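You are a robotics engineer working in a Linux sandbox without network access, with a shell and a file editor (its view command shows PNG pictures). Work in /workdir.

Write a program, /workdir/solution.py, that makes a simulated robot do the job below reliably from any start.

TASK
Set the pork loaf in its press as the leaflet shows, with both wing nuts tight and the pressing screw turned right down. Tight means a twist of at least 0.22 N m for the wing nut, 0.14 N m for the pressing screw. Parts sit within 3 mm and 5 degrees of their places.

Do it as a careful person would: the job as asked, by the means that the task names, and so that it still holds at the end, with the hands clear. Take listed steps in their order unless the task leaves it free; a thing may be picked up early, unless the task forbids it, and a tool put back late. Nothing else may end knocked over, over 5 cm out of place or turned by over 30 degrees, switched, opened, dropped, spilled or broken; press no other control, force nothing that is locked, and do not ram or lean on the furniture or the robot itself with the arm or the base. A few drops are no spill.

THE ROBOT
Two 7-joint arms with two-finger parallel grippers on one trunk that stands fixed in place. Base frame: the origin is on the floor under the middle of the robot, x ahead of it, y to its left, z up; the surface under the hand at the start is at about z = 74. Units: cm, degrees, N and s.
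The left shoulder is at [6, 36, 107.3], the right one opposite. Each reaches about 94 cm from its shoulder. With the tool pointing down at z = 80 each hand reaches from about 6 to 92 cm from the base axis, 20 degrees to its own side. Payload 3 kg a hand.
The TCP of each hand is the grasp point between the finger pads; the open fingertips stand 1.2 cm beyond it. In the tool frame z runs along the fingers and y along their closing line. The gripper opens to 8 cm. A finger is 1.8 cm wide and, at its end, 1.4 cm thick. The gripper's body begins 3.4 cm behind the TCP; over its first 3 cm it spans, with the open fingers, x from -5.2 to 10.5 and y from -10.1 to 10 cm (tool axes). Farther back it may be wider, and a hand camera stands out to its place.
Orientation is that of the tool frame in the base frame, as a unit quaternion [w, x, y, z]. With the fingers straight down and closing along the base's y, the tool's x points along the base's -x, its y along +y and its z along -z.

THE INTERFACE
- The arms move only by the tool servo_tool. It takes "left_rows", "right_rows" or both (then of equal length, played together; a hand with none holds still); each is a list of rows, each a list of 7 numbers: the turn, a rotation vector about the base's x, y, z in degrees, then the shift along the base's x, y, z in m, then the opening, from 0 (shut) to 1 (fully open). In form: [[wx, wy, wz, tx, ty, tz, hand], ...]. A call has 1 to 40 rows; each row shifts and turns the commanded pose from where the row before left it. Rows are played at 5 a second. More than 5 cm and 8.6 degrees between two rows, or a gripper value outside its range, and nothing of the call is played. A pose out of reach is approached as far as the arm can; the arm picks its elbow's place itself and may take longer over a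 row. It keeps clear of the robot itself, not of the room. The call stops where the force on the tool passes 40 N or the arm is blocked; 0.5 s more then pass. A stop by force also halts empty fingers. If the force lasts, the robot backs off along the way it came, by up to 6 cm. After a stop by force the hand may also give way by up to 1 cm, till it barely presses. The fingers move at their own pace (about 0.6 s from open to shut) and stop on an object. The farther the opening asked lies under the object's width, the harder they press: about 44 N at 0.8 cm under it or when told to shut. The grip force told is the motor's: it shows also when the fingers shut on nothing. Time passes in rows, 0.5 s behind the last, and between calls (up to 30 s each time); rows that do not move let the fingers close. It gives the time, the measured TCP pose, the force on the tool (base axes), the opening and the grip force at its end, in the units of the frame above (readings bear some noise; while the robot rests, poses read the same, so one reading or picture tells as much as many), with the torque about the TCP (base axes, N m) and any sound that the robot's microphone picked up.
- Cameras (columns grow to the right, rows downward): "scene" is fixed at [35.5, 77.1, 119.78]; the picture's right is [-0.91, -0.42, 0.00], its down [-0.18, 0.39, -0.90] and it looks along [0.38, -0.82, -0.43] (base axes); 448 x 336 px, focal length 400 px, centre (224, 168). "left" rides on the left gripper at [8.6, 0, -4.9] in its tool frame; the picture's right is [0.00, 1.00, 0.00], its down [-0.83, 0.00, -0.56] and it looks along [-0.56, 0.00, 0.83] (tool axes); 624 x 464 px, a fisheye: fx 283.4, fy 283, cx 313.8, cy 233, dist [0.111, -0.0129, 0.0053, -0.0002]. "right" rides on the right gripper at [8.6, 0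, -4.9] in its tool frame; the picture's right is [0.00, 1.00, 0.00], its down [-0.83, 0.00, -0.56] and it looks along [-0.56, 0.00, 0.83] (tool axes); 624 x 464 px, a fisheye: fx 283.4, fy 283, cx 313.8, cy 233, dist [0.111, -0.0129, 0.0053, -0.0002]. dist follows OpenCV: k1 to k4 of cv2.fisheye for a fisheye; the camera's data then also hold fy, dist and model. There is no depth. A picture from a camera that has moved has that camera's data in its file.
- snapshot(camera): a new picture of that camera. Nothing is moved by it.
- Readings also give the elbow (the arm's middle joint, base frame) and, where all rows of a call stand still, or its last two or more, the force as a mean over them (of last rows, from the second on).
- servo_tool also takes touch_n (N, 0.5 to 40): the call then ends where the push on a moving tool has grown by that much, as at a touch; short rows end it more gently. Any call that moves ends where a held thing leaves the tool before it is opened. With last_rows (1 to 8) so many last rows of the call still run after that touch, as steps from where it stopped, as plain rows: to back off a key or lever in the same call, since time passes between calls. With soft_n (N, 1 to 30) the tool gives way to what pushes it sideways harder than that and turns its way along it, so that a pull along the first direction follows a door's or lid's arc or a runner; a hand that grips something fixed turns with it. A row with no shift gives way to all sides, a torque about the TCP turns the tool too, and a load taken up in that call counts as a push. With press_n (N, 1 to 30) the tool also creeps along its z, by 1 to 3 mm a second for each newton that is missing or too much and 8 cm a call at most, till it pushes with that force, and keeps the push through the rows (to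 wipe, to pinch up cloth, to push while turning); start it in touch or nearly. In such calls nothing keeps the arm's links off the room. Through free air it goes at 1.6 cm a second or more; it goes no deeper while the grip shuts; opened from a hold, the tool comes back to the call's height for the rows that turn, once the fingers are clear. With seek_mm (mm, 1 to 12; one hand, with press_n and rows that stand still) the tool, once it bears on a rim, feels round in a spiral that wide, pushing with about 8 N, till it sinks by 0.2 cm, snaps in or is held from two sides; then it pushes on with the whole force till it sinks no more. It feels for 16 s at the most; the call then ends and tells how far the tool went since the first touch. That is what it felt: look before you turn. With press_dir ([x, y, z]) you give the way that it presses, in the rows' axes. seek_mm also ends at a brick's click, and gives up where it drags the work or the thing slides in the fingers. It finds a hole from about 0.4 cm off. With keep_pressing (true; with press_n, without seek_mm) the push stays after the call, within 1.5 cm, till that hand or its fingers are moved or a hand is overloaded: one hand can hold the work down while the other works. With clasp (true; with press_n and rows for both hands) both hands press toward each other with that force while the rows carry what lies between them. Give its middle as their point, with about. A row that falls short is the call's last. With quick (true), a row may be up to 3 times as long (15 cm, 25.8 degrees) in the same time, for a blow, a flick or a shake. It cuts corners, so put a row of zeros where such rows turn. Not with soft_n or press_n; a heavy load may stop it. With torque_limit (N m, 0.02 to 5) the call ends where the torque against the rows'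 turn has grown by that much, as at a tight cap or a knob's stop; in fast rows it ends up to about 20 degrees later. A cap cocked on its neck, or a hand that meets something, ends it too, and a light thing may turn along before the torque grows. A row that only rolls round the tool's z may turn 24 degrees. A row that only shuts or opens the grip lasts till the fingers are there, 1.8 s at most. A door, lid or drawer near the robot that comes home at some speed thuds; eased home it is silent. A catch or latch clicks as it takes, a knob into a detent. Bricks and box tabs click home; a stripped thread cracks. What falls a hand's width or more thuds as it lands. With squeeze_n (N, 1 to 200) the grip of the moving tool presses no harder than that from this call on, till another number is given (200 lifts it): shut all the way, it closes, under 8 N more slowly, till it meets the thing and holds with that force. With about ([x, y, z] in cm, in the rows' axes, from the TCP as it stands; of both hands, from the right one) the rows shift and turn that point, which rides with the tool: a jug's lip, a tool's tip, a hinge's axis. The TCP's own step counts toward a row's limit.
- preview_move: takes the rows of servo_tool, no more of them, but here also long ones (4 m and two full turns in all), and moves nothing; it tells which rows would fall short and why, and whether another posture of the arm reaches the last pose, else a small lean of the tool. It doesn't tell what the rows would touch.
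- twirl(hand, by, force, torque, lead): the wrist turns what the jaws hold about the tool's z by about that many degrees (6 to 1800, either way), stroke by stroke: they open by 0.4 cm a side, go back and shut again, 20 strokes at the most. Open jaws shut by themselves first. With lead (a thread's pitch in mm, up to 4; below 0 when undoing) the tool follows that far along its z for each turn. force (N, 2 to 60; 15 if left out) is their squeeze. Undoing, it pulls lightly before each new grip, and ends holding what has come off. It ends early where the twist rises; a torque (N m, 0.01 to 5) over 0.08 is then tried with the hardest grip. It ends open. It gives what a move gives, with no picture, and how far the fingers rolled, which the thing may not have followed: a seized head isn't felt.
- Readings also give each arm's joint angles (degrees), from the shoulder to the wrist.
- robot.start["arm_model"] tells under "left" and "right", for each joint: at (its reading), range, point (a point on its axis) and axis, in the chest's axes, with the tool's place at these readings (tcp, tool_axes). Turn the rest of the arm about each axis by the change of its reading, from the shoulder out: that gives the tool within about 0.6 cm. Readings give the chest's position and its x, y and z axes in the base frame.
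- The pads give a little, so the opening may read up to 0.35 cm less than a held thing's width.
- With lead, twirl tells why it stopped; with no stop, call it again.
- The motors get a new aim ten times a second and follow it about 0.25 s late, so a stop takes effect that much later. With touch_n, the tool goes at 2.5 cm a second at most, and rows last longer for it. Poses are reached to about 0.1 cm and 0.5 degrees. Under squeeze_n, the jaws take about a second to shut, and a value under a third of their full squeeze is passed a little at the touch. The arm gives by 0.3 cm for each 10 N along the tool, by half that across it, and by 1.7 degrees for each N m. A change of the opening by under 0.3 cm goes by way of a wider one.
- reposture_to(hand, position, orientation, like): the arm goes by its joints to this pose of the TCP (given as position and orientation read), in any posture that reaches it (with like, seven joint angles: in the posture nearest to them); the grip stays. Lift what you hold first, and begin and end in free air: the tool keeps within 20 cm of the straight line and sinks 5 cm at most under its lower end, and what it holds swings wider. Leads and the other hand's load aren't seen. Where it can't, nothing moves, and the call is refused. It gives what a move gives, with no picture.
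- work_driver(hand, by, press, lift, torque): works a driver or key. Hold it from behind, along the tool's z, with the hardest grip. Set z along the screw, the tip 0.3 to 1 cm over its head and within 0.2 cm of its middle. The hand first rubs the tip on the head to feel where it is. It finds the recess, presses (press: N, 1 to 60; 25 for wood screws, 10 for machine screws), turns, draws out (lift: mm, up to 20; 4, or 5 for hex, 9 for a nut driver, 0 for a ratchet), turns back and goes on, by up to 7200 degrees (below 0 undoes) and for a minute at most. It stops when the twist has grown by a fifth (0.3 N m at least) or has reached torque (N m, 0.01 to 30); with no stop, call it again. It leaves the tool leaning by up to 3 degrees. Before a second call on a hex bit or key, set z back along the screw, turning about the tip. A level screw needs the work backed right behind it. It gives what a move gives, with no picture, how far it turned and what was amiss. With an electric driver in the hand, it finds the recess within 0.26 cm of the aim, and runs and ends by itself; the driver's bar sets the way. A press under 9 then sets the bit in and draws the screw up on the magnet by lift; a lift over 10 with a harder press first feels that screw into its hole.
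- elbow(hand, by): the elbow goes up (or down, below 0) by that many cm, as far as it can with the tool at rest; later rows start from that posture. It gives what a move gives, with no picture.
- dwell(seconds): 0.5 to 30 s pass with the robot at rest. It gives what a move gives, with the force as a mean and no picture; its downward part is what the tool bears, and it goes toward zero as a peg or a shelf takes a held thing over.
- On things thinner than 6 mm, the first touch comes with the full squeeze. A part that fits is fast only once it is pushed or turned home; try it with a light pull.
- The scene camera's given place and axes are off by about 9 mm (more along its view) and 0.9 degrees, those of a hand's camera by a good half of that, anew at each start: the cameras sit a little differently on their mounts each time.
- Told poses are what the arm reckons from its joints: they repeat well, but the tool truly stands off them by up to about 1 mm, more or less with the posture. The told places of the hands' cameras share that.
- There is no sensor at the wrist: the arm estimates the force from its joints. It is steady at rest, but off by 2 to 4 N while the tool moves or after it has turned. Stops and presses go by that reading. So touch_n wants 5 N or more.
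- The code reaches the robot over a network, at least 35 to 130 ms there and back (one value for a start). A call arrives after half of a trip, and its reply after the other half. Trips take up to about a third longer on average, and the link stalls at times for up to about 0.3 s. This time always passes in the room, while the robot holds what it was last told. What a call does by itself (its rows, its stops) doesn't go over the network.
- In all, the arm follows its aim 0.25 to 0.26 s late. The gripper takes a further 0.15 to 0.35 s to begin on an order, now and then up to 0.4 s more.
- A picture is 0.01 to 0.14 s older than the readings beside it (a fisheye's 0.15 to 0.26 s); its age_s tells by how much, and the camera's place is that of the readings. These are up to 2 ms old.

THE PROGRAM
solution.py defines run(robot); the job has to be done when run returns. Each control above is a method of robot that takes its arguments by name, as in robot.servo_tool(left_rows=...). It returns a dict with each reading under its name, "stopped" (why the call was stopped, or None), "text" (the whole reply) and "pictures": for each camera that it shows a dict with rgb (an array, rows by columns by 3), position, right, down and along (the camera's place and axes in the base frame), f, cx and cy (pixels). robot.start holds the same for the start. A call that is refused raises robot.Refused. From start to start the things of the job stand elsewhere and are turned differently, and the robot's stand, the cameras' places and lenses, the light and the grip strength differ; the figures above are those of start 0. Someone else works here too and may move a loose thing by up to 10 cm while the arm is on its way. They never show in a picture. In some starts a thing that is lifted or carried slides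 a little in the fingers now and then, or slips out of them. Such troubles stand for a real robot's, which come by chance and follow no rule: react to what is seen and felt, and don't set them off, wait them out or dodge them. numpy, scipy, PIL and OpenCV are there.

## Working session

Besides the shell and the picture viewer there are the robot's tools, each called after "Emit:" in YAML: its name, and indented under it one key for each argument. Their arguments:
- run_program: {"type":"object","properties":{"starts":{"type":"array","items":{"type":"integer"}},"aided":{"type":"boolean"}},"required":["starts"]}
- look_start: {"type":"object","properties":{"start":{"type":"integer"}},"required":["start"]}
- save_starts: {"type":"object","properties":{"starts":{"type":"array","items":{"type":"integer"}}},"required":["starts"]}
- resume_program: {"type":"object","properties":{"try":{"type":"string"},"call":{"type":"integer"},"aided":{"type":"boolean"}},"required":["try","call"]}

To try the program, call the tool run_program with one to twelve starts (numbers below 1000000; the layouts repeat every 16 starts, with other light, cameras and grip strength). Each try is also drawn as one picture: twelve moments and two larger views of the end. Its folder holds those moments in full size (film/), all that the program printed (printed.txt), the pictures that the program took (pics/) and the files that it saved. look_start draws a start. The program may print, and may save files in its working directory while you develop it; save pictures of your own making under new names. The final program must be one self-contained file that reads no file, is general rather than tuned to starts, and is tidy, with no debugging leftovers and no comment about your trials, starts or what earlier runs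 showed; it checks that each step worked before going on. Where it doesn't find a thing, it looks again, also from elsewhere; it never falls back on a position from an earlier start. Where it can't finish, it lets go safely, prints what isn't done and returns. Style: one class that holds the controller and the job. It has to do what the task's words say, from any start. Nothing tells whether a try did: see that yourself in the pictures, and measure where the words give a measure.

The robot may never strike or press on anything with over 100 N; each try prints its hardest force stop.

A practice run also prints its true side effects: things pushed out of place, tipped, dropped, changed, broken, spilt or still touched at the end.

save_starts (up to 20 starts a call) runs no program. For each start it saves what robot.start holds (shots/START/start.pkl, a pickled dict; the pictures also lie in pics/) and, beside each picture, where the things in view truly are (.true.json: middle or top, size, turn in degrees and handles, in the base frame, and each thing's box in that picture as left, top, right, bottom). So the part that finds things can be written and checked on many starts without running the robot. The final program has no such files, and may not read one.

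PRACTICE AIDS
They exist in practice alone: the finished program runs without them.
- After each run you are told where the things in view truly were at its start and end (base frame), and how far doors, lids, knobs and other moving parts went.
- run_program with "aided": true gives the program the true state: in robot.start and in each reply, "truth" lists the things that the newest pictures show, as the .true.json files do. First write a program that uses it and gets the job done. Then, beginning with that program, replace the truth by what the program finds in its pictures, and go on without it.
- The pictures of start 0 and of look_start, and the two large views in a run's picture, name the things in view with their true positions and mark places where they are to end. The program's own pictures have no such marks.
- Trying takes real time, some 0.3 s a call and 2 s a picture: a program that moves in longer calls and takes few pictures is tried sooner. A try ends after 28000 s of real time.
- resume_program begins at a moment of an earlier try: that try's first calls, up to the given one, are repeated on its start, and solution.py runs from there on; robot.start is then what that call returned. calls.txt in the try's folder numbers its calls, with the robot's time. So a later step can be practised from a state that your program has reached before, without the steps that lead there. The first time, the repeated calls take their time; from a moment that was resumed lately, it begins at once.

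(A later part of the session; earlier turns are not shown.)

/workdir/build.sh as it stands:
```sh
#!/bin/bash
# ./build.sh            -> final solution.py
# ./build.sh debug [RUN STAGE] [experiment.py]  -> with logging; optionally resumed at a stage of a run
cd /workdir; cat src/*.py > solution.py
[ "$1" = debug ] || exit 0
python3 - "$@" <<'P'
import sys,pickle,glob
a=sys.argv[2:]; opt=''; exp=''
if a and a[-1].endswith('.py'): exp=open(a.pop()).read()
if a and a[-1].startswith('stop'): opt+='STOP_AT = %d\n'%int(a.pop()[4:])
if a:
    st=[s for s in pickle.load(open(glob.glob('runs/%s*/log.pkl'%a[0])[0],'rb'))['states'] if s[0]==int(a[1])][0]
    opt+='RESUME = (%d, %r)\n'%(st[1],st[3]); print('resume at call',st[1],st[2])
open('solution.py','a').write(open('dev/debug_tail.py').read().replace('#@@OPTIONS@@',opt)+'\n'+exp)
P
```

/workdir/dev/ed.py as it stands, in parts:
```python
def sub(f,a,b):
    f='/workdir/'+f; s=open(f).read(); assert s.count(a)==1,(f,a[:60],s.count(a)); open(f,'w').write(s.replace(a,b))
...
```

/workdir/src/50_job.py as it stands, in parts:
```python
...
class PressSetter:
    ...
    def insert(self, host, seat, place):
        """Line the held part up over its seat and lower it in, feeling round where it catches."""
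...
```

```bash
cd /workdir && cat src/50_job.py
```

```text
# ---------------------------------------------------------------- the job

# The leaflet's steps: the part, what it goes on, its seat there (x, z), and how deep it goes in.
STEPS = [("mould", "foot", 0, PLATE, RING_TOP - PLATE),
         ("loaf", "mould", 0, 0, 9.0),
         ("plunger", "mould", 0, 7.8, 1.2),
         ("tube", "foot", RODS[0], PLATE, ROD_TOP - PLATE),
         ("tube", "foot", RODS[1], PLATE, ROD_TOP - PLATE),
         ("bar", "foot", 0, TUBE_TOP, ROD_TOP - TUBE_TOP),
         ("nut", "foot", RODS[0], ROD_TOP - 0.85, 0.85),
         ("nut", "foot", RODS[1], ROD_TOP - 0.85, 0.85),
         ("screw", "bar", 0, 0.6, 0.6)]
# Threaded parts: the pitch, the height of their seat on the foot, the tool's pose on them for
# turning, the width gripped and the opening that clears them, and the twist to give.
THREADS = dict(nut=Record(pitch=0.125, seat=BAR_TOP, hold=tool_pose((0, 0, 1.95), 90), width=4.1,
                          opening=5.3, twist=0.4),
               screw=Record(pitch=0.15, seat=BAR_TOP - SHANK, hold=tool_pose((0, 0, 5.6)), width=1.4,
                            opening=6.3, twist=0.3))
# Tool poses of the survey, for the right hand and mirrored for the left: x, |y|, z, yaw, pitch.
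SURVEY = [(56, 40, 104, 0, 10), (72, 44, 102, 0, 15), (72, 36, 103, 90, -10),
          (68, 26, 104, 140, 10), (68, 24, 104, 45, 20), (70, 24, 104, -75, 0)]
SURE = 0.42                     # share of a thing's edges that has to be seen


class Trouble(Exception):
    """A step did not work out."""


class PressSetter:
    """Finds the parts and puts the press together, step by step."""

    def __init__(self, robot):
        self.robot = robot
        self.state = dict(robot.start)
        self.opening = dict.fromkeys(HANDS, 8.0)
        self.mounts, self.tints = {}, {}
        self.table, self.inside = 74.0, None
        names = ["board", "board", "leaflet", "foot", "bar", "loaf", "tube", "tube", "nut", "nut",
                 "screw", "plunger", "mould"]
        self.things = [Record(name=name, frame=None, score=0.0, placed=False) for name in names]
        self.foot = self.named("foot")[0]
        self.fixtures = []
        self.hand = None            # the hand that is at work
        self.held = None            # the part in it, with its pose in the tool frame
        self.surveys = 0
        self.doubts = 0             # looks that found fault since anything last went well

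    # ------------------------------------------------------------ moving

    def tool(self, hand=None):
        hand = hand or self.hand
        w, x, y, z = self.state[hand + "_orientation"]
        return pose(self.state[hand + "_position"], Rotation.from_quat([x, y, z, w]).as_matrix())

    def reading(self, name):
        return self.state[f"{self.hand}_{name}"]

    def play(self, steps, rest=0, **options):
        """Play each hand's turns and shifts; gives why the robot stopped short, or None."""
        count = max(len(own) for own in steps.values()) + rest
        rows = {hand + "_rows": [[*map(float, step), self.opening[hand] / 8]
                                 for step in [*own, *np.zeros((count - len(own), 6))]]
                for hand, own in steps.items()}
        for first in range(0, count, 40):
            self.state = self.robot.servo_tool(
                **{name: own[first:first + 40] for name, own in rows.items()}, **options)
            if self.state["stopped"]:
                return self.state["stopped"]
        return None

    def follow(self, paths, stride, rest=2):
        """Take the hands along paths of tool poses through free air."""
        stopped = self.play({hand: steps_along(path, stride) for hand, path in paths.items()}, rest)
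        if stopped:
            raise Trouble(f"the arm was stopped: {stopped}")
        for hand, path in paths.items():
            error = inverse(path[-1]) @ self.tool(hand)
            if np.linalg.norm(error[:3, 3]) > 1 or np.linalg.norm(turn_of(error[:3, :3])) > 4:
                raise Trouble(f"the {hand} arm did not get where it was sent")

    def move(self, goal, stride=1.5, rest=2):
        self.follow({self.hand: np.array([self.tool(), goal])}, stride, rest)

    def feel(self, goal, force=7.0, stride=0.4):
        """Go straight toward the goal until something is touched; gives the distance left."""
        steps = steps_along(np.array([self.tool(), goal]), stride, 3.0)
        stopped = self.play({self.hand: steps}, touch_n=force)
        if self.held and not self.gripping(self.held.width):
            raise Trouble(f"the {self.held.thing.name} has left the fingers: {stopped}")
        return np.linalg.norm(self.tool()[:3, 3] - goal[:3, 3])

    def open_to(self, width, **options):
        self.opening[self.hand] = min(8.0, width)
        self.play({self.hand: np.zeros((1, 6))}, **options)
        return self.reading("gripper_width")

    def gripping(self, width):
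        return abs(self.reading("gripper_width") - width) < 0.5

    def travel(self, goal):
        """Up, over everything on the way, and down to the goal."""
        start, maps = self.tool(), self.maps(self.held and self.held.thing)
        path = route(self.hand, start, goal)
        points = [palm_points(), finger_points(8.0), finger_points(round(self.opening[self.hand], 1))]
        if self.held:
            points.append(carried(self.held.pose, kinds()[self.held.thing.name].body.points))
        points = np.vstack(points).astype(np.float32)
        heights = maps.widened[-1]
        if np.linalg.norm((goal - start)[:2, 3]) > 10:
            heights = np.maximum(heights, self.loose_top())
        lack = np.maximum(2 - headroom(heights, path, points), 1 - arm_headroom(maps, self.hand, path))
        path = within_reach(self.hand, arched(path, lack))
        self.follow({self.hand: np.array([start, *path, goal])}, 3.0 if self.held else 4.0)

    def loose_top(self):
        """The top of the highest loose part, which someone may have put anywhere meanwhile."""
        return self.table + BOARD + max([0.0] + [
            np.ptp(carried(thing.frame, kinds()[thing.name].body.corners)[:, 2])
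            for thing in self.things if thing.name in SLIDE and thing.name != "tube" and not thing.placed
            and thing.frame is not None and not (self.held and self.held.thing is thing)])

    def park(self):
        if self.hand:
            self.travel(tool_pose((45, 41 * SIDE[self.hand], 104)))
        self.hand = None

    def use(self, hand):
        if self.hand != hand:
            self.park()
        self.hand = hand

    def withdraw(self, tool, by):
        """The pose this far back from a grip: as nearly upward as the flats of the fingers allow."""
        return shifted(tool, by * unit([0, 0, 1] - tool[:3, 1] * tool[2, 1]))

    # ------------------------------------------------------------ looking

    def named(self, name):
        return [thing for thing in self.things if thing.name == name]

    def bodies(self, *without):
        """Shapes and poses of the things whose place is known."""
        return [(kinds()[thing.name].bulk, thing.frame) for thing in self.things + self.fixtures
                if thing.frame is not None and not any(thing is other for other in without)]

    def hiders(self, *without):
        """What may hide a thing from the cameras."""
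        return self.bodies(*without, *self.named("board"))

    def maps(self, without=None, foot_frame=None):
        bodies = self.bodies(without, self.foot)
        if without is not self.foot:
            bodies.append((kinds()["foot"].bulk, self.foot.frame if foot_frame is None else foot_frame))
        across = grid(0.5)[self.inside > 0][:, 1]
        return obstacles(bodies, self.table, (across.min() - 1, across.max() + 1))

    def look(self, hand=None):
        hand = hand or self.hand
        picture = self.robot.snapshot(camera=hand)["pictures"][hand]
        view = make_view(picture, hand, self.tool(hand), self.state[hand + "_gripper_width"])
        if self.mounts:
            correct_view(view, self.mounts[hand])
            paint(view, self.tints[hand])
        return view

    def sweep(self):
        """Pictures of the table from all round, each time from somewhat different places."""
        back, turn = [(0, 0), (4, -22), (2, 18)][self.surveys % 3]
        self.surveys += 1
        self.park()

        def go(**stations):
            goals = {hand: tool_pose((x - back, y * SIDE[hand], z), -SIDE[hand] * yaw, pitch)
                     for hand, (x, y, z, yaw, pitch) in stations.items()}
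            self.follow({hand: route(hand, self.tool(hand), goal) for hand, goal in goals.items()}, 4.5)

        views, middle, aside = [], (66, 5, 105, turn, 10), (45 + back, 41, 104, 0, 0)
        self.opening = dict.fromkeys(HANDS, 8.0)
        for x, y, z, yaw, pitch in SURVEY:
            go(**dict.fromkeys(HANDS, (x, y, z, yaw + turn, pitch)))
            views += [self.look(hand) for hand in HANDS]
        for hand, other in (HANDS, HANDS[::-1]):
            go(**{hand: middle, other: aside})
            views.append(self.look(hand))
            self.hand = hand
        return views

    def calibrate(self, views):
        self.mounts = mounting_errors(views)
        for view in views:
            correct_view(view, self.mounts[view.hand])
        for hand in HANDS:
            self.tints[hand] = table_tint([view for view in views if view.hand == hand], self.table)
        for view in views:
            paint(view, self.tints[view.hand])
        self.inside = table_top(views, self.table)

    def settled(self, name, frame):
        """A fitted pose, made exactly upright and put on its support where it nearly is."""
        frame = max(twins(name, frame), key=lambda twin: (round(twin[2, 2], 2), twin[:3, 0] @ frame[:3, 0]))
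        lean = angle_between(frame[:3, 2], [0, 0, 1])
        if lean > (1.5 if name == "bar" else 6):
            return frame
        middle = kinds()[name].body.middle
        rotation = swing(frame[:3, 2], [0, 0, 1]) @ frame[:3, :3]
        frame = pose(carried(frame, middle) - rotation @ middle, rotation)
        for level in (self.table, self.table + BOARD):
            if abs(frame[2, 3] - level) < 0.25:
                frame[2, 3] = level
        return frame

    def update(self, thing, frame):
        """Note a thing's new pose; what is on the press goes with its foot."""
        frame = self.settled(thing.name, frame)
        if thing is self.foot:
            frame[2, 3] = self.table
            for part in self.things:
                if part.placed:
                    part.frame = frame @ inverse(thing.frame) @ part.frame
        thing.frame = frame

    def find(self, thing, views, widely):
        """Search the views for a thing, clear of the other things or else also on the foot."""
        boards = [board for board in self.named("board") if board.frame is not None]
        others = self.hiders(thing, widely and self.foot)
        ground = height_map([(kinds()["board"].bulk, board.frame) for board in boards], self.table, 0.5)
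        taken = height_map(others, self.table, 0.5) > self.table
        if thing.name == "board":
            taken = ndimage.binary_dilation(ground > self.table, iterations=15)
        allowed = (self.inside > 0) & ~ndimage.binary_dilation(taken, iterations=1)
        found = search(kinds()[thing.name], views, np.minimum(ground, self.table + BOARD), allowed, others)
        if found and found.score > (0.36 if widely else SURE):
            thing.score = found.score
            return found.frame
        return None

    def mount_rack(self, views):
        """Find which board carries the rack, and which way round."""
        frames = [twin for board in self.named("board") if board.frame is not None
                  for twin in twins("board", board.frame)]
        scores = [fit(kinds()["rack"].body, frame, views, leeway([0.1] * 3, [0.1] * 3)).score
                  for frame in frames]
        self.fixtures = [thing for thing in self.fixtures if thing.name != "rack"]
        if frames:
            self.fixtures.append(Record(name="rack", frame=frames[np.argmax(scores)]))

    def survey(self):
        """Look the whole table over, again from elsewhere while something is missing."""
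        for attempt in range(3):
            views, first = self.sweep(), not self.mounts
            if first:
                self.calibrate(views)
            lost = []
            for thing in self.things:
                if thing.frame is None:
                    lost.append(thing)
                elif not thing.placed:
                    body = kinds()[thing.name].body
                    near = nearest_views(views, carried(thing.frame, body.middle * [1, 1, 0.3]), 7)
                    found = fit(body, thing.frame, near, leeway([0.2] * 3, [2] * 3), self.hiders(thing))
                    if found.score > max(SURE, 0.8 * thing.score):
                        self.update(thing, found.frame)
                    else:
                        lost.append(thing)
            for thing in lost:
                if thing is not self.foot:
                    thing.frame = None
            for thing in lost:
                frame = self.find(thing, views, attempt > 0)
                if frame is not None:
                    if first and thing is self.foot:
                        self.level_table(frame)
                    self.update(thing, frame)
            self.mount_rack(views)
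            missing = [thing.name for thing in self.things if thing.frame is None]
            if not missing:
                return
            print("not found yet:", ", ".join(missing))
        if self.foot.frame is None:
            raise Trouble("the press foot is nowhere to be seen")

    def level_table(self, foot_frame):
        """Take the table's height from the large things that lie flat on it."""
        flat = [thing for thing in self.things if thing.frame is not None]
        boards = [thing.frame[2, 3] for thing in flat if thing.name == "board"]
        self.table = float(np.mean([foot_frame[2, 3]] * 2 + boards))
        for thing in flat:
            thing.frame[2, 3] = self.table

    def fit_in(self, view, thing, spread, pivot=None):
        """Fit a thing to one close view, with the held part and the other things in the way."""
        others = self.hiders(thing, self.held and self.held.thing)
        if self.held:
            others.append((kinds()[self.held.thing.name].bulk, view.tool @ self.held.pose))
        return fit(kinds()[thing.name].body, thing.frame, [view], spread, others, pivot)

    def confirm(self, thing):
        """Check from close by that a thing and its neighbours are as known; gives its fine pose."""
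        view, enough = self.look(), max(0.12, SURE - 0.04 - 0.15 * self.doubts)
        lean = 0.3 if thing.frame[2, 2] > 0.9999 else 1.5
        found = self.fit_in(view, thing, leeway([0.3, 0.3, 0.07], [lean, lean, 3]))
        moved = found.score < enough or np.linalg.norm((found.frame - thing.frame)[:3, 3]) > 0.9
< truncated lines 305-322 >
...          for slip, skew in ((0.12, 0.6), (0.5, 12 if held.skew else 1))]
        found = fits[int(fits[1].score > fits[0].score + 0.04)]
        if found.score < 0.3:
            raise Trouble(f"the {held.thing.name} is not seen well in the fingers")
        held.pose = inverse(view.tool) @ found.frame

    # ------------------------------------------------------------ handling parts

    def pick(self, thing, carry):
        """Look at a part from close by, grip it and lift it off its support."""
        grip, body = carry.grip, kinds()[thing.name].body
        self.use(carry.hand)
        self.opening[self.hand] = min(8.0, grip.opening)
        height = max(3.5, carried(thing.frame, body.corners)[:, 2].max() + 3.5 - carry.tool[2, 3])
        self.travel(self.withdraw(carry.tool, height))
        before = thing.frame
        thing.frame = self.refined(thing, self.confirm(thing))
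        tool = thing.frame @ inverse(before) @ carry.tool
        self.move(self.withdraw(tool, height - 1.5), rest=0)
        left = self.feel(tool)
        if left > 0.3:
            raise Trouble(f"the hand met something on its way down to the {thing.name}")
        hold = inverse(self.tool()) @ thing.frame
        width = self.open_to(0)
        if not -0.5 < width - grip.width < (0.6 if grip.skew else 0.3):
            raise Trouble(f"the fingers did not get hold of the {thing.name}")
        hold[1, 3] -= carried(hold, grip.tool[:3, 3])[1]
        self.held = Record(thing=thing, pose=hold, width=width, skew=grip.skew)
        if thing.name == "tube" and thing.frame[2, 2] > 0.9:
            self.fixtures.append(Record(name="peg", frame=thing.frame))
        self.move(raised(self.tool(), 4), 0.8, rest=0)

    def refined(self, thing, frame):
        """The fitted pose, kept upright if the thing was taken to stand upright."""
        return self.settled(thing.name, frame) if thing.frame[2, 2] > 0.9999 else frame

    def let_go(self, opening, frame):
        """Open the fingers on a part that is to stay in this pose, and draw the hand clear of it."""
        thing, self.held = self.held.thing, None
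        thing.frame = frame
        self.open_to(opening)
        top = carried(frame, kinds()[thing.name].body.corners)[:, 2].max()
        self.move(self.withdraw(self.tool(), max(4, top + 3.5 - self.tool()[2, 3])), 1.0)

    def choose_spot(self, places):
        """The best pose for the held part among these places."""
        maps = self.maps(self.held.thing)
        spots = [best_place(maps, self.hand, place, inverse(self.held.pose), self.held.width)
                 for place in places]
        spot = min(spots, key=lambda spot: spot.cost, default=Record(cost=np.inf))
        if spot.cost == np.inf:
            raise Trouble(f"the {self.held.thing.name} cannot be put there as it is held")
        return spot

    def put_down(self, places):
        """Put the held part down on the table."""
        spot = self.choose_spot(places)
        self.travel(raised(spot.frame @ inverse(self.held.pose), 3))
        self.measure_hold(self.look())
        tool = raised(spot.frame @ inverse(self.held.pose), spot.rise - 0.2)
        self.move(raised(tool, 1.5), rest=0)
        if self.feel(tool) > 0.8:
            raise Trouble(f"something is in the way of the {self.held.thing.name}")
        self.let_go(spot.opening, spot.frame)

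    def aim(self, host, seat, depth):
        """Look at the held part and its host; gives where the part's seat is seen to be."""
        view = self.look()
        self.measure_hold(view)
        mouth = carried(host.frame, seat + [0, 0, depth])
        found = self.fit_in(view, host, leeway([0.2, 0.2, 0.06], [0.3, 0.3, 0.6]), mouth)
        if found.score < 0.3:
            raise Trouble(f"the {host.name} is not seen where it was")
        turn = wrapped(heading(found.frame[:3, 0]) - heading(host.frame[:3, 0]))
        return carried(found.frame, seat + [0, 0, depth]) - [0, 0, depth], about_z(turn)

    def insert(self, host, seat, place):
        """Line the held part up over its seat and lower it in, feeling round where it catches."""
        name, depth = self.held.thing.name, place.depth
        spot = self.choose_spot([place])
        self.travel(raised(spot.frame @ inverse(self.held.pose), depth + 3))
        point, turn = self.aim(host, seat, depth)

        def tool_at(height):
            return pose(point + [0, 0, height], turn @ spot.frame[:3, :3]) @ inverse(self.held.pose)

        def height():
            return (self.tool() @ self.held.pose)[2, 3] - point[2]

        for attempt in range(4):
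            self.move(tool_at(depth + 0.9), 1.0)
            point, turn = self.aim(host, seat, depth)
            seated = pose(point, turn @ spot.frame[:3, :3])
            fine = best_place(self.maps(self.held.thing), self.hand,
                              make_place(seated[None], 0, place.slide), inverse(self.held.pose),
                              self.held.width)
            rise = fine.rise if fine.cost < np.inf else spot.rise
            self.move(tool_at(depth + 0.35), 0.3, rest=0)
            for _ in range(4):
                goal = rise or -0.7
                entry = max(goal, depth - 1.8)
                if height() > entry + 0.1:
                    self.feel(raised(self.tool(), entry - height()), 8.0, 0.2)
                if goal + 0.1 < height() < entry + 0.2 and entry > goal:
                    self.feel(raised(self.tool(), goal - height()), 10.0, 0.5)
                if height() < rise + 0.3:
                    if height() < rise - 0.1 and rise:
                        self.move(raised(self.tool(), rise - height()), 0.3)
                    return Record(frame=seated, opening=spot.opening)
                if not self.seek(3 + attempt):
                    break
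            self.move(raised(self.tool(), depth + 0.9 - height()), 0.6, rest=0)
            point, turn = self.aim(host, seat, depth)
        raise Trouble(f"the {name} does not go in")

    def seek(self, reach):
        """Feel round with the held part, this many mm wide; tells whether it sank."""
        before = self.tool()[2, 3]
        self.play({self.hand: np.zeros((1, 6))}, press_n=9, seek_mm=reach, press_dir=[0, 0, -1])
        if not self.gripping(self.held.width):
            raise Trouble(f"the {self.held.thing.name} has left the fingers")
        return self.tool()[2, 3] < before - 0.2

    def check_seated(self, thing, host, seat):
        """Look whether a part that was let go sits on its seat."""
        view = self.look()
        found = self.fit_in(view, thing, leeway([0.15, 0.15, 0.15], [1.5, 1.5, 2]))
        under = self.fit_in(view, host, leeway([0.15, 0.15, 0.06], [0.3, 0.3, 0.6]))
        error = found.frame[:3, 3] - carried(under.frame, seat)
        lean = angle_between(found.frame[:3, 2], [0, 0, 1])
        if found.score < 0.25 or np.linalg.norm(error[:2]) > 0.4 or abs(error[2]) > 0.45 or lean > 5:
            raise Trouble(f"the {thing.name} does not sit where it should")
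        if host is self.foot:
            self.update(host, under.frame)

    def install(self, name, host, x, z, depth):
        """Bring a part to its seat, by way of stopovers where one grip cannot do it."""
        host, seat = self.named(host)[0], np.array([x, 0, z])
        for _ in range(4):
            loose = [thing for thing in self.named(name) if not thing.placed and thing.frame is not None]
            goal = host.frame @ pose(seat)
            place = make_place(spun(goal, 180 if name == "bar" else 10), depth, SLIDE[name], True)
            plans = [(plan_carry(self.maps(thing), self.inside, name, thing.frame, place), thing)
                     for thing in loose]
            plans = [(carry, thing) for carry, thing in plans if carry]
            if not plans:
                raise Trouble(f"no {name} is seen that a hand can take")
            carry, thing = min(plans, key=lambda plan: (not plan[0].place.final, plan[0].cost))
            self.pick(thing, carry)
            if carry.grip.skew:
                self.measure_hold(self.look())
            if not carry.place.final:
                self.put_down([carry.place])
                continue
            spot = self.insert(host, seat, place)
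            if name in THREADS:
                spot.frame = self.start_thread()
            self.let_go(spot.opening, spot.frame)
            self.check_seated(thing, host, seat)
            thing.placed = True
            return thing
        raise Trouble(f"the {name} could not be brought into a good grip")

    def slide_foot(self):
        """Slide the foot by its ring to where both arms can work on it, if that is worth while."""
        parts = [thing for thing in self.things if thing.name in SLIDE and thing.frame is not None]
        drag = plan_drag(self.maps, self.inside, self.foot, parts)
        if drag:
            self.use(drag.hand)
            self.opening[self.hand] = 8.0
            self.travel(raised(self.foot.frame @ drag.hold, ROD_TOP + 1))
            self.update(self.foot, self.confirm(self.foot))
            tool = self.foot.frame @ drag.hold
            self.move(raised(tool, ROD_TOP), rest=0)
            self.feel(raised(tool, 1.5), 10.0, 0.5)
            self.move(raised(tool, 1.2))
            if self.feel(raised(tool, -1.0), stride=0.15) > 1.3:
                raise Trouble("the hand met something on its way down to the foot's ring")
            self.move(raised(self.tool(), 0.17), rest=1)
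            if abs(self.open_to(0) - 6.95) > 0.4:
                raise Trouble("the fingers did not get hold of the foot's ring")
            hold = inverse(self.foot.frame) @ self.tool()
            path = slid(self.foot.frame, np.outer(np.linspace(0, 1, 12), drag.move)) @ hold
            stopped = self.play({self.hand: steps_along(path, 0.6, 3.0)}, rest=2)
            self.update(self.foot, self.tool() @ inverse(hold))
            self.open_to(8.0)
            self.move(raised(self.tool(), ROD_TOP + 1), 2.0)
            if stopped:
                raise Trouble(f"the foot did not slide: {stopped}")
            self.update(self.foot, self.confirm(self.foot))
        if shortfall(self.foot.frame[None])[0] > 200:
            raise Trouble("the foot stands too far away to turn the nuts")

    # ------------------------------------------------------------ threads

    def roll(self, goal, angle, step, **options):
        """Roll the upright tool by an angle, to end in the goal pose; gives the angle rolled."""
        start, count = self.tool(), int(abs(angle) / step) + 1
        steps = np.tile([0, 0, angle / count, *(goal - start)[:3, 3] / count / 100], (count, 1))
        if not options:
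            rolled = pose(goal[:3, 3], about_z(angle) @ start[:3, :3])
            steps = np.vstack([steps, steps_along(np.array([rolled, goal]), 1.0)])
        stopped = self.play({self.hand: steps}, **options)
        turn = heading(self.tool()[:3, 0]) - heading(start[:3, 0])
        return angle / 2 + wrapped(turn - angle / 2), stopped

    def approach_thread(self, thing):
        """Bring an upright hand over a threaded part, the present one if it can turn it well."""
        thread, maps = THREADS[thing.name], self.maps(thing)
        sweep = spun(thing.frame, 15) @ thread.hold
        costs = {hand: (crowding(maps, hand, sweep, thread.opening) + strain(hand, sweep))[
            abs(posture(hand, sweep).twist + 45) < 110].max() + 3 * (hand != self.hand) for hand in HANDS}
        self.use(min(costs, key=costs.get))
        if costs[self.hand] == np.inf:
            raise Trouble(f"no hand has room to turn the {thing.name}")
        frames = spun(thing.frame, 180)
        thing.frame = frames[abs(self.stroke_left(frames @ thread.hold) - 110).argmin()]
        self.opening[self.hand] = thread.opening
        self.travel(raised(thing.frame @ thread.hold, 3.5))

    def stroke_left(self, tools):
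        """How far the wrist can go on doing up from these poses, within its middle half turn."""
        return 90 + SIDE[self.hand] * (posture(self.hand, tools).twist + 45)

    def start_thread(self):
        return self.tool() @ self.held.pose

    def turn_home(self, thing):
        """Turn a threaded part down, half a turn at a time, until it is tight."""
        thread = THREADS[thing.name]
        self.approach_thread(thing)
        found = self.fit_in(self.look(), thing, leeway([0.15, 0.15, 0.15], [0.3, 0.3, 5]))
        if found.score < 0.3:
            raise Trouble(f"the {thing.name} is not seen on its thread")
        thing.frame = self.settled(thing.name, found.frame)
        if self.feel(thing.frame @ thread.hold) > 0.3:
            raise Trouble(f"the hand met something on its way down to the {thing.name}")
        for stroke in range(60):
            if abs(self.open_to(0) - thread.width) > 0.4:
                raise Trouble(f"the fingers did not get hold of the {thing.name}")
            angle = max(10.0, self.stroke_left(self.tool()))
            goal = screwed(thing.frame, angle, thread.pitch) @ thread.hold
            angle, stopped = self.roll(goal, -angle, 15, torque_limit=0.5)
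            thing.frame = screwed(thing.frame, -angle, thread.pitch)
            if stopped:
                return self.tighten(thing)
            self.open_to(thread.opening)
            thing.frame = thing.frame @ pose(rotation=about_z(180))
            self.roll(thing.frame @ thread.hold, 180, 23)

    # ------------------------------------------------------------ the whole job

    def clear_hand(self):
        """Put down what the hand still holds, and get the hand clear."""
        if self.held and self.reading("gripper_width") > 0.6:
            self.move(raised(self.tool(), 1))
            self.measure_hold(self.look())
            self.put_down(stopovers(self.maps(self.held.thing), self.inside, self.held.thing.name))
        elif self.hand:
            self.held = None
            self.open_to(max(self.opening[self.hand], self.reading("gripper_width") + 1.2))
            self.move(self.withdraw(self.tool(), 4), 1.0)

    def persist(self, action, *arguments):
        """Do a step; after trouble, clear the hand, look the table over and try again."""
        for attempt in range(5):
            try:
                if attempt:
                    self.clear_hand()
                    self.survey()
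                result = action(*arguments)
                self.doubts = 0
                return result
            except (Trouble, self.robot.Refused) as trouble:
                print("trouble:", trouble)
        raise Trouble("it went wrong too often")

    def run(self):
        self.persist(self.survey)
        self.persist(self.slide_foot)
        for step in STEPS:
            thing = self.persist(self.install, *step)
            if thing.name in THREADS:
                self.persist(self.turn_home, thing)
        self.park()


def run(robot):
    PressSetter(robot).run()
```

```bash
cd /workdir && cat dev/debug_tail.py dev/x_thread.py dev/ed.py dev/brief.sh
```

```text
# ================================================================ development only
import pickle, time, traceback, base64, zlib
np.set_printoptions(linewidth=200, suppress=True, precision=2)
LOG = dict(views=[], fits=[], states=[])
RESUME = None
STOP_AT = None
#@@OPTIONS@@
_fit = fit


def _name(body):
    return next((n for n, k in kinds().items() if k.body is body), '?')


def fit(body, frame, views, spread, others=(), pivot=None):
    r = _fit(body, frame, views, spread, others, pivot)
    if len(views) == 1 and hasattr(views[0], 'number') and not JOB.surveying:
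        LOG['fits'].append(dict(name=_name(body), view=views[0].number, start=frame, frame=r.frame, score=r.score, spread=spread, pivot=pivot,
                                others=[(next(n for n, k in kinds().items() if k.bulk is b), f) for b, f in others]))
        print('      fit#%d v%d %s %.2f d%s r%s' % (len(LOG['fits']) - 1, views[0].number, _name(body), r.score, r.frame[:3, 3] - frame[:3, 3], turn_of(r.frame[:3, :3] @ frame[:3, :3].T).round(1)))
    return r


class Counting:
    def __init__(self, robot):
        self.robot, self.calls, self.start, self.Refused = robot, 0, robot.start, robot.Refused

    def __getattr__(self, name):
        def call(**k):
            self.calls += 1
            return getattr(self.robot, name)(**k)
        return call


class Debug(PressSetter):
    surveying = False

    def say(self, *a):
        print('[%d t%.0f]' % (self.robot.calls, self.state['t']), *a, flush=True)

    def brief(self):
        h = self.hand
        return '%s p%s F%s Tz%.2f w%.2f' % (h[0], np.array(self.state[h + '_position']), np.array(self.state[h + '_wrist_force']).round(1), self.state[h + '_wrist_torque'][2], self.state[h + '_gripper_width']) if h else ''

    def play(self, steps, rest=0, **options):
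        r = super().play(steps, rest, **options)
        sound = {k: v for k, v in self.state.items() if 'sound' in k or 'heard' in k or 'microphone' in k}
        if r or options or sound or (self.hand and self.opening[self.hand] == 0 and not self.held):
            self.say('   play', options, self.brief(), (r or '')[:110], sound or '')
        return r

    def look(self, hand=None):
        v = super().look(hand)
        v.number = len(LOG['views'])
        LOG['views'].append(dict(jpg=cv2.imencode('.png', v.rgb)[1], **{k: getattr(v, k) for k in ('hand', 'tool', 'width', 'told_eye', 'told_axes', 'focal', 'centre', 'bend')}))
        return v

    def survey(self):
        self.surveying, t = True, time.process_time()
        try:
            super().survey()
        finally:
            self.surveying = False
        self.say('survey %.0fs table %.2f' % (time.process_time() - t, self.table), ' '.join('%s%s%s' % (x.name[:3], carried(x.frame, kinds()[x.name].body.middle).round(1), 'T%.0f' % angle_between(x.frame[:3, 2], [0, 0, 1]) if x.frame[2, 2] < .9999 else '') for x in self.things + self.fixtures if x.frame is not None and not getattr(x, 'placed', 0)))

    def pick(self, thing, carry):
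        self.say(' pick', thing.name, carry.hand, 'cost %.1f lean %.0f' % (carry.cost, lean_of(carry.tool)), 'grip', carry.grip.tool[:3, 3], carry.grip.width, 'skew', carry.grip.skew, 'final', carry.place.final)
        super().pick(thing, carry)
        self.say(' picked', self.brief())

    def aim(self, host, seat, depth):
        r = super().aim(host, seat, depth)
        self.say('   aim', r[0], 'hold', self.held.pose[:3, 3], 'part', (self.tool() @ self.held.pose)[:3, 3] - r[0], 'lean %.1f' % angle_between((self.tool() @ self.held.pose)[:3, 2], [0, 0, 1]))
        return r

    def roll(self, goal, angle, step, **o):
        r = super().roll(goal, angle, step, **o)
        if o: self.say('ROLL %.0f %.1f J7 %.0f' % (angle, r[0], self.reading('joint angles')[6]), 'goal', goal[:3, 3], self.brief(), 'STOP' if r[1] else '')
        return r

    def keep(self, label):
        keep = {k: v for k, v in vars(self).items() if k not in ('robot', 'state', 'resumed')}
        LOG['states'].append((self.stage, self.robot.calls, label, base64.b85encode(zlib.compress(pickle.dumps(keep))).decode()))
        return True

    def persist(self, action, *a):
        label = action.__name__ + (' %s' % (a[0] if isinstance(a[0], str) else a[0].name) if a else '')
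        self.stage += 1
        if RESUME and self.stage < self.resumed:
            return self.results[self.stage]
        if STOP_AT == self.stage and self.keep(label):
            raise SystemExit
        self.keep(label)
        self.say('== stage', self.stage, label)
        self.results[self.stage] = r = super().persist(action, *a)
        return r


def run(robot):
    global JOB
    JOB = job = Debug(Counting(robot))
    job.stage, job.results = 0, {}
    if RESUME:
        vars(job).update(pickle.loads(zlib.decompress(base64.b85decode(RESUME[1]))))
        job.resumed, job.stage, job.robot.calls = job.stage, 0, RESUME[0]
    t = time.process_time()
    try:
        (EXPERIMENT if 'EXPERIMENT' in globals() else Debug.run)(job)
    except BaseException:
        print(traceback.format_exc()[-1200:])
    job.say('end, cpu %.0f' % (time.process_time() - t))
    LOG.update(mounts=job.mounts, tints=job.tints, things=job.things, table=job.table)
    pickle.dump(LOG, open('log.pkl', 'wb'))
def EXPERIMENT(job):
    def T(): return job.reading('wrist_torque')[2]
    def yaw(): return heading(job.tool()[:3, 0])
    def J7(): return job.reading('joint angles')[6]
    def turn(deg, **o):
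        y = yaw(); r = job.play({job.hand: np.array([[0, 0, deg, 0, 0, 0]])}, **o)
        job.say('TURN %.0f yaw %.1f->%.1f J7 %.0f' % (deg, y, yaw(), J7()), job.brief(), 'STOP' if r else '')
    def tighten(thing):
        turn(0, rest=2)
        for i in range(25):
            turn(-2, rest=1)
            if abs(T()) > limit + .15 or abs(J7() + 45) > 150: break
        turn(0, rest=5)
        job.open_to(THREADS[thing.name].opening); turn(0, rest=3)
        thing.frame[:3, :3] = (job.tool() @ inverse(THREADS[thing.name].hold))[:3, :3]
        job.move(raised(job.tool(), 4)); v = job.look(); f = job.fit_in(v, thing, leeway([.1, .1, .15], [1, 1, 4])); job.say('final', f.frame[:3, 3], 'reckoned', thing.frame[:3, 3])
        job.update(job.foot, job.fit_in(v, job.foot, leeway([.3, .3, .05], [.2, .2, 3])).frame)
    job.tighten = tighten
    job.check_seated = lambda *a: None
    for step, limit in ((STEPS[6], 0.5), (STEPS[7], 1.0), (STEPS[8], 0.8)):
        job.stage += 1; job.keep('x')
        thing = job.install(*step); job.say('installed', thing.frame[:3, 3])
        job.stage += 1; job.keep('x')
        job.turn_home(thing)
def sub(f,a,b):
    f='/workdir/'+f; s=open(f).read(); assert s.count(a)==1,(f,a[:60],s.count(a)); open(f,'w').write(s.replace(a,b))
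def between(f,a,b,new):
    f='/workdir/'+f; s=open(f).read(); i=s.index(a); j=s.index(b,i+1); open(f,'w').write(s[:i]+new+s[j:])
J='src/50_job.py'
#!/bin/bash
# essentials of a run's log
for d in /workdir/runs/$1*; do echo "### $(basename $d)"; grep -v "^      fit\|Traceback\|^  File\|^    [a-z~(]\|^SystemExit\|^$" $d/printed.txt | grep -E "${2:-trouble|not found|pick |seek|stopped|end,|Error|not done}" | sed 's/stopped in row \([0-9]*\) ([a-z]* hand)/row\1/; s/the force on the tool changed.*/touch/; s/it sank and bears.*/sank/; s/; the commanded.*//; s/, .press_dir.: \[0, 0, -1\]//' | cut -c1-${3:-170}; done
```

```bash
cd /workdir && sed -n 298,326p src/50_job.py; cat src/00_head.py src/10_shapes.py src/15_parts.py
```

```text
    def confirm(self, thing):
        """Check from close by that a thing and its neighbours are as known; gives its fine pose."""
        view, enough = self.look(), max(0.12, SURE - 0.04 - 0.15 * self.doubts)
        lean = 0.3 if thing.frame[2, 2] > 0.9999 else 1.5
        found = self.fit_in(view, thing, leeway([0.3, 0.3, 0.07], [lean, lean, 3]))
        moved = found.score < enough or np.linalg.norm((found.frame - thing.frame)[:3, 3]) > 0.9
        for other in self.things:
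            if (other.name in SLIDE and other is not thing and not other.placed and not self.doubts
                    and other.frame is not None
                    and np.linalg.norm((other.frame - thing.frame)[:2, 3]) < 16
                    and len(outline(kinds()[other.name].body, other.frame, view, self.hiders(other))[0]) > 60):
                moved |= self.fit_in(view, other, leeway([0.25] * 3, [2] * 3)).score < 0.25
        if moved:
            self.doubts += 1
            raise Trouble(f"things near the {thing.name} are not where they were")
        return found.frame

    def measure_hold(self, view):
        """Find how the held part sits in the fingers."""
        held = self.held
        body, frame = kinds()[held.thing.name].body, view.tool @ held.pose
        fits = [fit(body, frame, [view], leeway([slip, 0.05, slip], [skew, 12 * slip, 1], view.tool[:3, :3]),
                    pivot=view.tool[:3, 3])
                for slip, skew in ((0.12, 0.6), (0.5, 12 if held.skew else 1))]
        found = fits[int(fits[1].score > fits[0].score + 0.04)]
        if found.score < 0.3:
            raise Trouble(f"the {held.thing.name} is not seen well in the fingers")
        held.pose = inverse(view.tool) @ found.frame
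"""Sets a wrapped pork loaf in its screw press, with two arms and their hand cameras.

Lengths are in cm, angles in degrees, forces in N. Poses are 4 x 4 matrices in the base frame.
"""
import functools
import itertools
from types import SimpleNamespace as Record

import cv2
import numpy as np
from scipy import ndimage
from scipy.linalg import block_diag
from scipy.optimize import least_squares
from scipy.spatial import ConvexHull
from scipy.spatial.transform import Rotation, Slerp

TRUST = 0.3                     # weight of one edge point against what is expected of a pose

PLATE, RING_TOP, ROD_TOP = 1.2, 1.9, 16.0       # heights on the press foot
TUBE_TOP, BAR_TOP = 13.2, 14.4
RODS = (-7.0, 7.0)
SHANK = 2.3                     # length of the pressing screw below its collar
BOARD = 0.8                     # thickness of the boards
HANDS = ("left", "right")
AREA = np.array([[44.0, 116.0], [-72.0, 76.0]])     # x and y of the region that is searched
COLOURS = ("table", "bamboo", "steel", "edge", "dark", "red", "green", "brass")
SIDE = dict(left=1, right=-1)
SHOULDER = np.array([6, 36, 107.3])
REACH = 71.1                    # farthest that the wrist is taken from the shoulder
DOWN = np.diag([-1.0, 1, -1])
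FINGERTIP = 1.17                # how far the fingers stand beyond the tool's point
MARGINS = (0.2, 0.4, 0.8, 1.4, 2.4)
STOPOVER_PRICE = 9.0
DRAG_PRICE = 6.0


# ---------------------------------------------------------------- poses

def pose(position=(0, 0, 0), rotation=None):
    matrix = np.eye(4)
    matrix[:3, 3] = position
    if rotation is not None:
        matrix[:3, :3] = rotation
    return matrix


def spin(vector):
    """Rotation matrix of a rotation vector in degrees."""
    return Rotation.from_rotvec(np.array(vector, float), degrees=True).as_matrix()


def about_x(angle):
    return spin([angle, 0, 0])


def about_y(angle):
    return spin([0, angle, 0])


def about_z(angle):
    return spin([0, 0, angle])


def turn_of(rotation):
    """Rotation vector of a rotation matrix, in degrees."""
    return Rotation.from_matrix(rotation).as_rotvec(degrees=True)


def unit(vectors):
    vectors = np.asarray(vectors, float)
    return vectors / (np.linalg.norm(vectors, axis=-1, keepdims=True) + 1e-12)


def carried(frame, points):
    return np.asarray(points) @ frame[:3, :3].T + frame[:3, 3]


def inverse(frame):
    return pose(-frame[:3, :3].T @ frame[:3, 3], frame[:3, :3].T)


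def shifted(frames, by):
    frames = np.array(frames)
    frames[..., :3, 3] += by
    return frames


def raised(frames, by):
    return shifted(frames, np.multiply.outer(by, [0, 0, 1]))


def angle_between(a, b):
    return float(np.degrees(np.arccos(np.clip(unit(a) @ unit(b), -1, 1))))


def swing(a, b):
    """The least rotation that takes direction a to direction b."""
    axis = np.cross(a, b)
    if np.linalg.norm(axis) < 1e-9:
        axis = np.cross(a, [0.6, 0.8, 0.1])
    return spin(unit(axis) * angle_between(a, b))


def heading(vector):
    return np.degrees(np.arctan2(vector[..., 1], vector[..., 0]))


def wrapped(angle):
    return (angle + 180) % 360 - 180


def ramp(value, low, high):
    return np.clip((value - low) / (high - low), 0, 1)


# ---------------------------------------------------------------- shapes

def box(x, y, z):
    """Corners of a box; a single number is a half width."""
    spans = [(-s, s) if np.isscalar(s) else s for s in (x, y, z)]
    return np.array(list(itertools.product(*spans)), float)


def circle(radius, z, x=0.0, y=0.0, count=32):
    angles = (np.arange(count) + 0.5) * 2 * np.pi / count
    return np.column_stack([x + radius * np.cos(angles), y + radius * np.sin(angles),
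                            np.full(count, z)])


def turned(profile, x=0.0, y=0.0, count=32):
    """Corners of a body of revolution with a profile of (radius, height) pairs."""
    return np.vstack([circle(radius, z, x, y, count) for radius, z in profile])


def rounded(x, y, z, radius):
    ball = unit([d for d in itertools.product((-1, 0, 1), repeat=3) if any(d)])
    core = box(x - radius, y - radius, (z[0] + radius, z[1] - radius))
    return (core[:, None] + radius * ball).reshape(-1, 3)


def hull_edges(corners):
    """Face planes of a convex solid, and its edges as (start, end, normal, normal)."""
    hull = ConvexHull(corners)
    edges = []
    for face, neighbours in enumerate(hull.neighbors):
        for corner, other in enumerate(neighbours):
            normals = hull.equations[[face, other], :3]
            if face < other and normals[0] @ normals[1] < 0.9999:
                ends = corners[np.delete(hull.simplices[face], corner)]
                edges.append(np.vstack([ends, normals]))
    return np.unique(hull.equations.round(6), axis=0), edges


def shape(solids, holes=(), spacing=0.25):
    """A union of convex solids with points along its edges, for fitting to pictures.

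    holes are the rims of round holes: (radius, x, y, z, +1 or -1 for the side they face).
    """
    planes, edges = [], []
    for corners in solids:
        faces, lines = hull_edges(corners)
        planes.append(faces)
        edges += lines
    for radius, x, y, z, side in holes:
        rim = circle(radius, z, x, y, max(16, int(radius * 16)))
        edges += [np.array([a, b, [0, 0, side], [0, 0, side]])
                  for a, b in zip(rim, np.roll(rim, 1, 0))]
    samples, lengths = [], []
    for a, b, first, second in edges:
        length = np.linalg.norm(b - a)
        count = max(1, round(length / spacing))
        for step in (np.arange(count) + 0.5) / count:
            samples.append([a + step * (b - a), (b - a) / length, first, second])
            lengths.append(length / count)
    points, tangents, first, second = np.array(samples).transpose(1, 0, 2)
    agreement = (first * second).sum(1)
    corners = np.vstack(solids)
    middle = (corners.min(0) + corners.max(0)) / 2
    return Record(solids=solids, planes=planes, points=points, tangents=tangents, first=first, second=second,
                  sharp=(agreement < 0.5) | (agreement > 0.9999), lengths=np.array(lengths),
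                  corners=corners, middle=middle,
                  radius=np.linalg.norm(corners - middle, axis=1).max())


def hidden(body, points, eye):
    """Which points the body hides from the eye, all in the body's frame."""
    covered = np.zeros(len(points), bool)
    sights = eye - points
    for planes in body.planes:
        height = points @ planes[:, :3].T + planes[:, 3] + 0.02
        slope = sights @ planes[:, :3].T
        crossing = -height / np.where(np.abs(slope) < 1e-9, 1e-9, slope)
        enter = np.where(slope < 0, crossing, 0).max(1)
        leave = np.where(slope >= 0, crossing, 1).min(1)
        covered |= enter < leave
    return covered


def gap_to(body, points):
    """About how far the points are outside the body, in its frame."""
    return np.min([(points @ planes[:, :3].T + planes[:, 3]).max(-1) for planes in body.planes], 0)


@functools.cache
def hand_shape(width):
    """What the gripper hides from its own camera, in the tool frame."""
    solids = [box(2.6, 10.2, (-10, -3.2))]
    for side in (-1, 1):
        inner = width / 2 - 0.2
        finger = [box(1.05, (inner, inner + 1.8), (-0.9, 1.15)),
                  np.vstack([box(1.1, (inner + 0.5, inner + 1.8), (-0.9, -0.8)),
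                             box(1.3, (inner + 0.5, inner + 3.2), (-3.4, -2.2))])]
        solids += [corners * [1, side, 1] for corners in finger]
    return shape(solids, spacing=2.0)


# ---------------------------------------------------------------- the things

def cylinder(radius, low, high, x=0.0, y=0.0, count=32):
    return turned([(radius, low), (radius, high)], x, y, count)


def loaf_shape():
    end = [(2.08, 0), (2.3, 0.18), (2.4, 0.45)]
    ties = [cylinder(2.43, z - 0.22, z + 0.22) for z in (1.56, 3.9, 6.24)]
    return shape([turned(end + [(radius, 7.8 - z) for radius, z in end])] + ties,
                 [(2.08, 0, 0, 7.8, 1), (2.08, 0, 0, 0, -1)])


def plunger_shape():
    return shape([turned([(2.35, 0), (2.5, 0.15), (2.5, 0.4)], count=48),
                  turned([(0.9, 0.4), (0.9, 2.9), (0.8, 3)])], [(0.8, 0, 0, 3, 1)])


def foot_shape():
    plate = np.vstack([box(9.46, 4.96, (0, PLATE - 0.05)), box(9.41, 4.91, (PLATE - 0.01, PLATE))])
    rod = [(0.4, PLATE), (0.39, ROD_TOP - 0.2), (0.2, ROD_TOP)]
    return shape([plate, cylinder(3.55, PLATE, RING_TOP)] + [turned(rod, x) for x in RODS],
                 [(3.18, 0, 0, RING_TOP, 1)])


def nut_shape():
    rim = [(0.5, 0.4), (0.9, 0.4), (1.45, 0.6), (2.1, 1.6), (2, 2.3), (1.35, 2.3), (0.7, 1.1)]
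    wing = np.array([(x, y, z) for x, z in rim for y in (-0.22, 0.22)])
    return shape([cylinder(0.9, 0, 1.2), wing, wing * [-1, 1, 1]],
                 [(0.39, 0, 0, 1.2, 1), (0.39, 0, 0, 0, -1)], 0.12)


def bar_shape():
    holes = [(radius, x, 0, z, side) for radius, x in ((0.44, RODS[0]), (0.44, RODS[1]), (0.55, 0))
             for z, side in ((0, -1), (1.2, 1))]
    return shape([box(8.8, 1.4, (0, 1.2))], holes)


def pipe_shape(outer, inner, height):
    return shape([cylinder(outer, 0, height, count=48 if outer > 2 else 32)],
                 [(inner, 0, 0, height, 1), (inner, 0, 0, 0, -1)])


def rack_shape():
    """The block, pegs and rails that one of the boards carries."""
    rails = [box((x - 0.5, x + 0.5), (3, 9), (BOARD, BOARD + 0.8)) for x in (-4, 4)]
    pegs = [cylinder(0.3, BOARD, BOARD + 1, x, -6, count=12) for x in (0, 10)]
    return shape([box((-11.6, -8.4), (-7.6, -4.4), (BOARD, BOARD + 2.6))] + rails + pegs,
                 [(0.55, -10, -6, BOARD + 2.6, 1)])


def rests(*choices):
    """Orientations to look for a thing in, from triples of a lean, a range of yaws and its step."""
    return [about_z(yaw) @ about_x(lean) for lean, span, step in choices
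            for yaw in range(0, span, step)]


@functools.cache
def kinds():
    """Each kind of thing: its shape, its colour, and how it may lie. Origin: middle of the base."""
    round_ended = rests((0, 1, 1), (90, 180, 15))
    board = [box(16.5, 12.5, (0, BOARD))] + [box(x, 12.5, (BOARD, BOARD + 0.4))
                                             for x in ((-16.5, -15.9), (15.9, 16.5))]
    tent = np.vstack([box(21, 9.65, (0, 0.01)), box(21, 0.01, (26.5, 26.51))])
    screw = [turned([(0.37, 0), (0.45, 0.08), (0.45, SHANK)]), cylinder(0.9, SHANK, 4.5),
             rounded(2.6, 0.7, (4.5, 6), 0.45)]
    table = {
        "board": (shape(board, spacing=0.5), "bamboo", rests((0, 180, 4))),
        "leaflet": (shape([tent], spacing=0.5), "steel", rests((0, 180, 3))),
        "foot": (foot_shape(), "steel", rests((0, 180, 6))),
        "bar": (bar_shape(), "red", rests((0, 180, 6), (45, 360, 6), (90, 180, 6))),
        "loaf": (loaf_shape(), "green", round_ended),
        "tube": (pipe_shape(0.89, 0.43, 12), "dark", rests((0, 1, 1), (90, 180, 8))),
        "nut": (nut_shape(), "brass", rests((0, 180, 20), (100, 360, 20), (180, 180, 20))),
        "screw": (shape(screw, spacing=0.15), "dark", rests((0, 180, 20), (104, 360, 15))),
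        "mould": (pipe_shape(2.88, 2.56, 9), "edge", rests((0, 1, 1), (12, 360, 45), (90, 180, 10))),
        "plunger": (plunger_shape(), "steel", rests((0, 1, 1), (122, 360, 20), (180, 1, 1))),
    }
    table["rack"], table["peg"] = (rack_shape(), None, []), (shape([cylinder(0.4, 0, 3)]), None, [])
    found = {name: Record(name=name, body=body, bulk=body, colour=colour, rests=ways)
             for name, (body, colour, ways) in table.items()}
    stave = box((2.53, 2.86), 0.46, (0, 9))
    found["mould"].bulk = shape([stave @ about_z(yaw) for yaw in range(0, 360, 18)], spacing=9)
    return found
```

```bash
cd /workdir && python3 - <<'P'
import sys; sys.path.insert(0,'dev')
from ed import *
sub('dev/debug_tail.py',"if k not in ('robot', 'state', 'resumed')}","if k not in ('robot', 'state', 'resumed') and not callable(v)}")
P
./build.sh debug 010_start3 9 dev/x_thread.py; ls runs
```

```text
resume at call 123 install nut
002_start0
003_start3
004_start0
004_start1
004_start2
004_start3
004_start4
004_start5
004_start6
004_start7
005_start10
005_start11
005_start12
005_start13
005_start14
005_start15
005_start8
005_start9
006_start3
007_start9
008_start2
008_start9
009_start2
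010_start3
010_start9
011_start3
012_start3
013_start3
```

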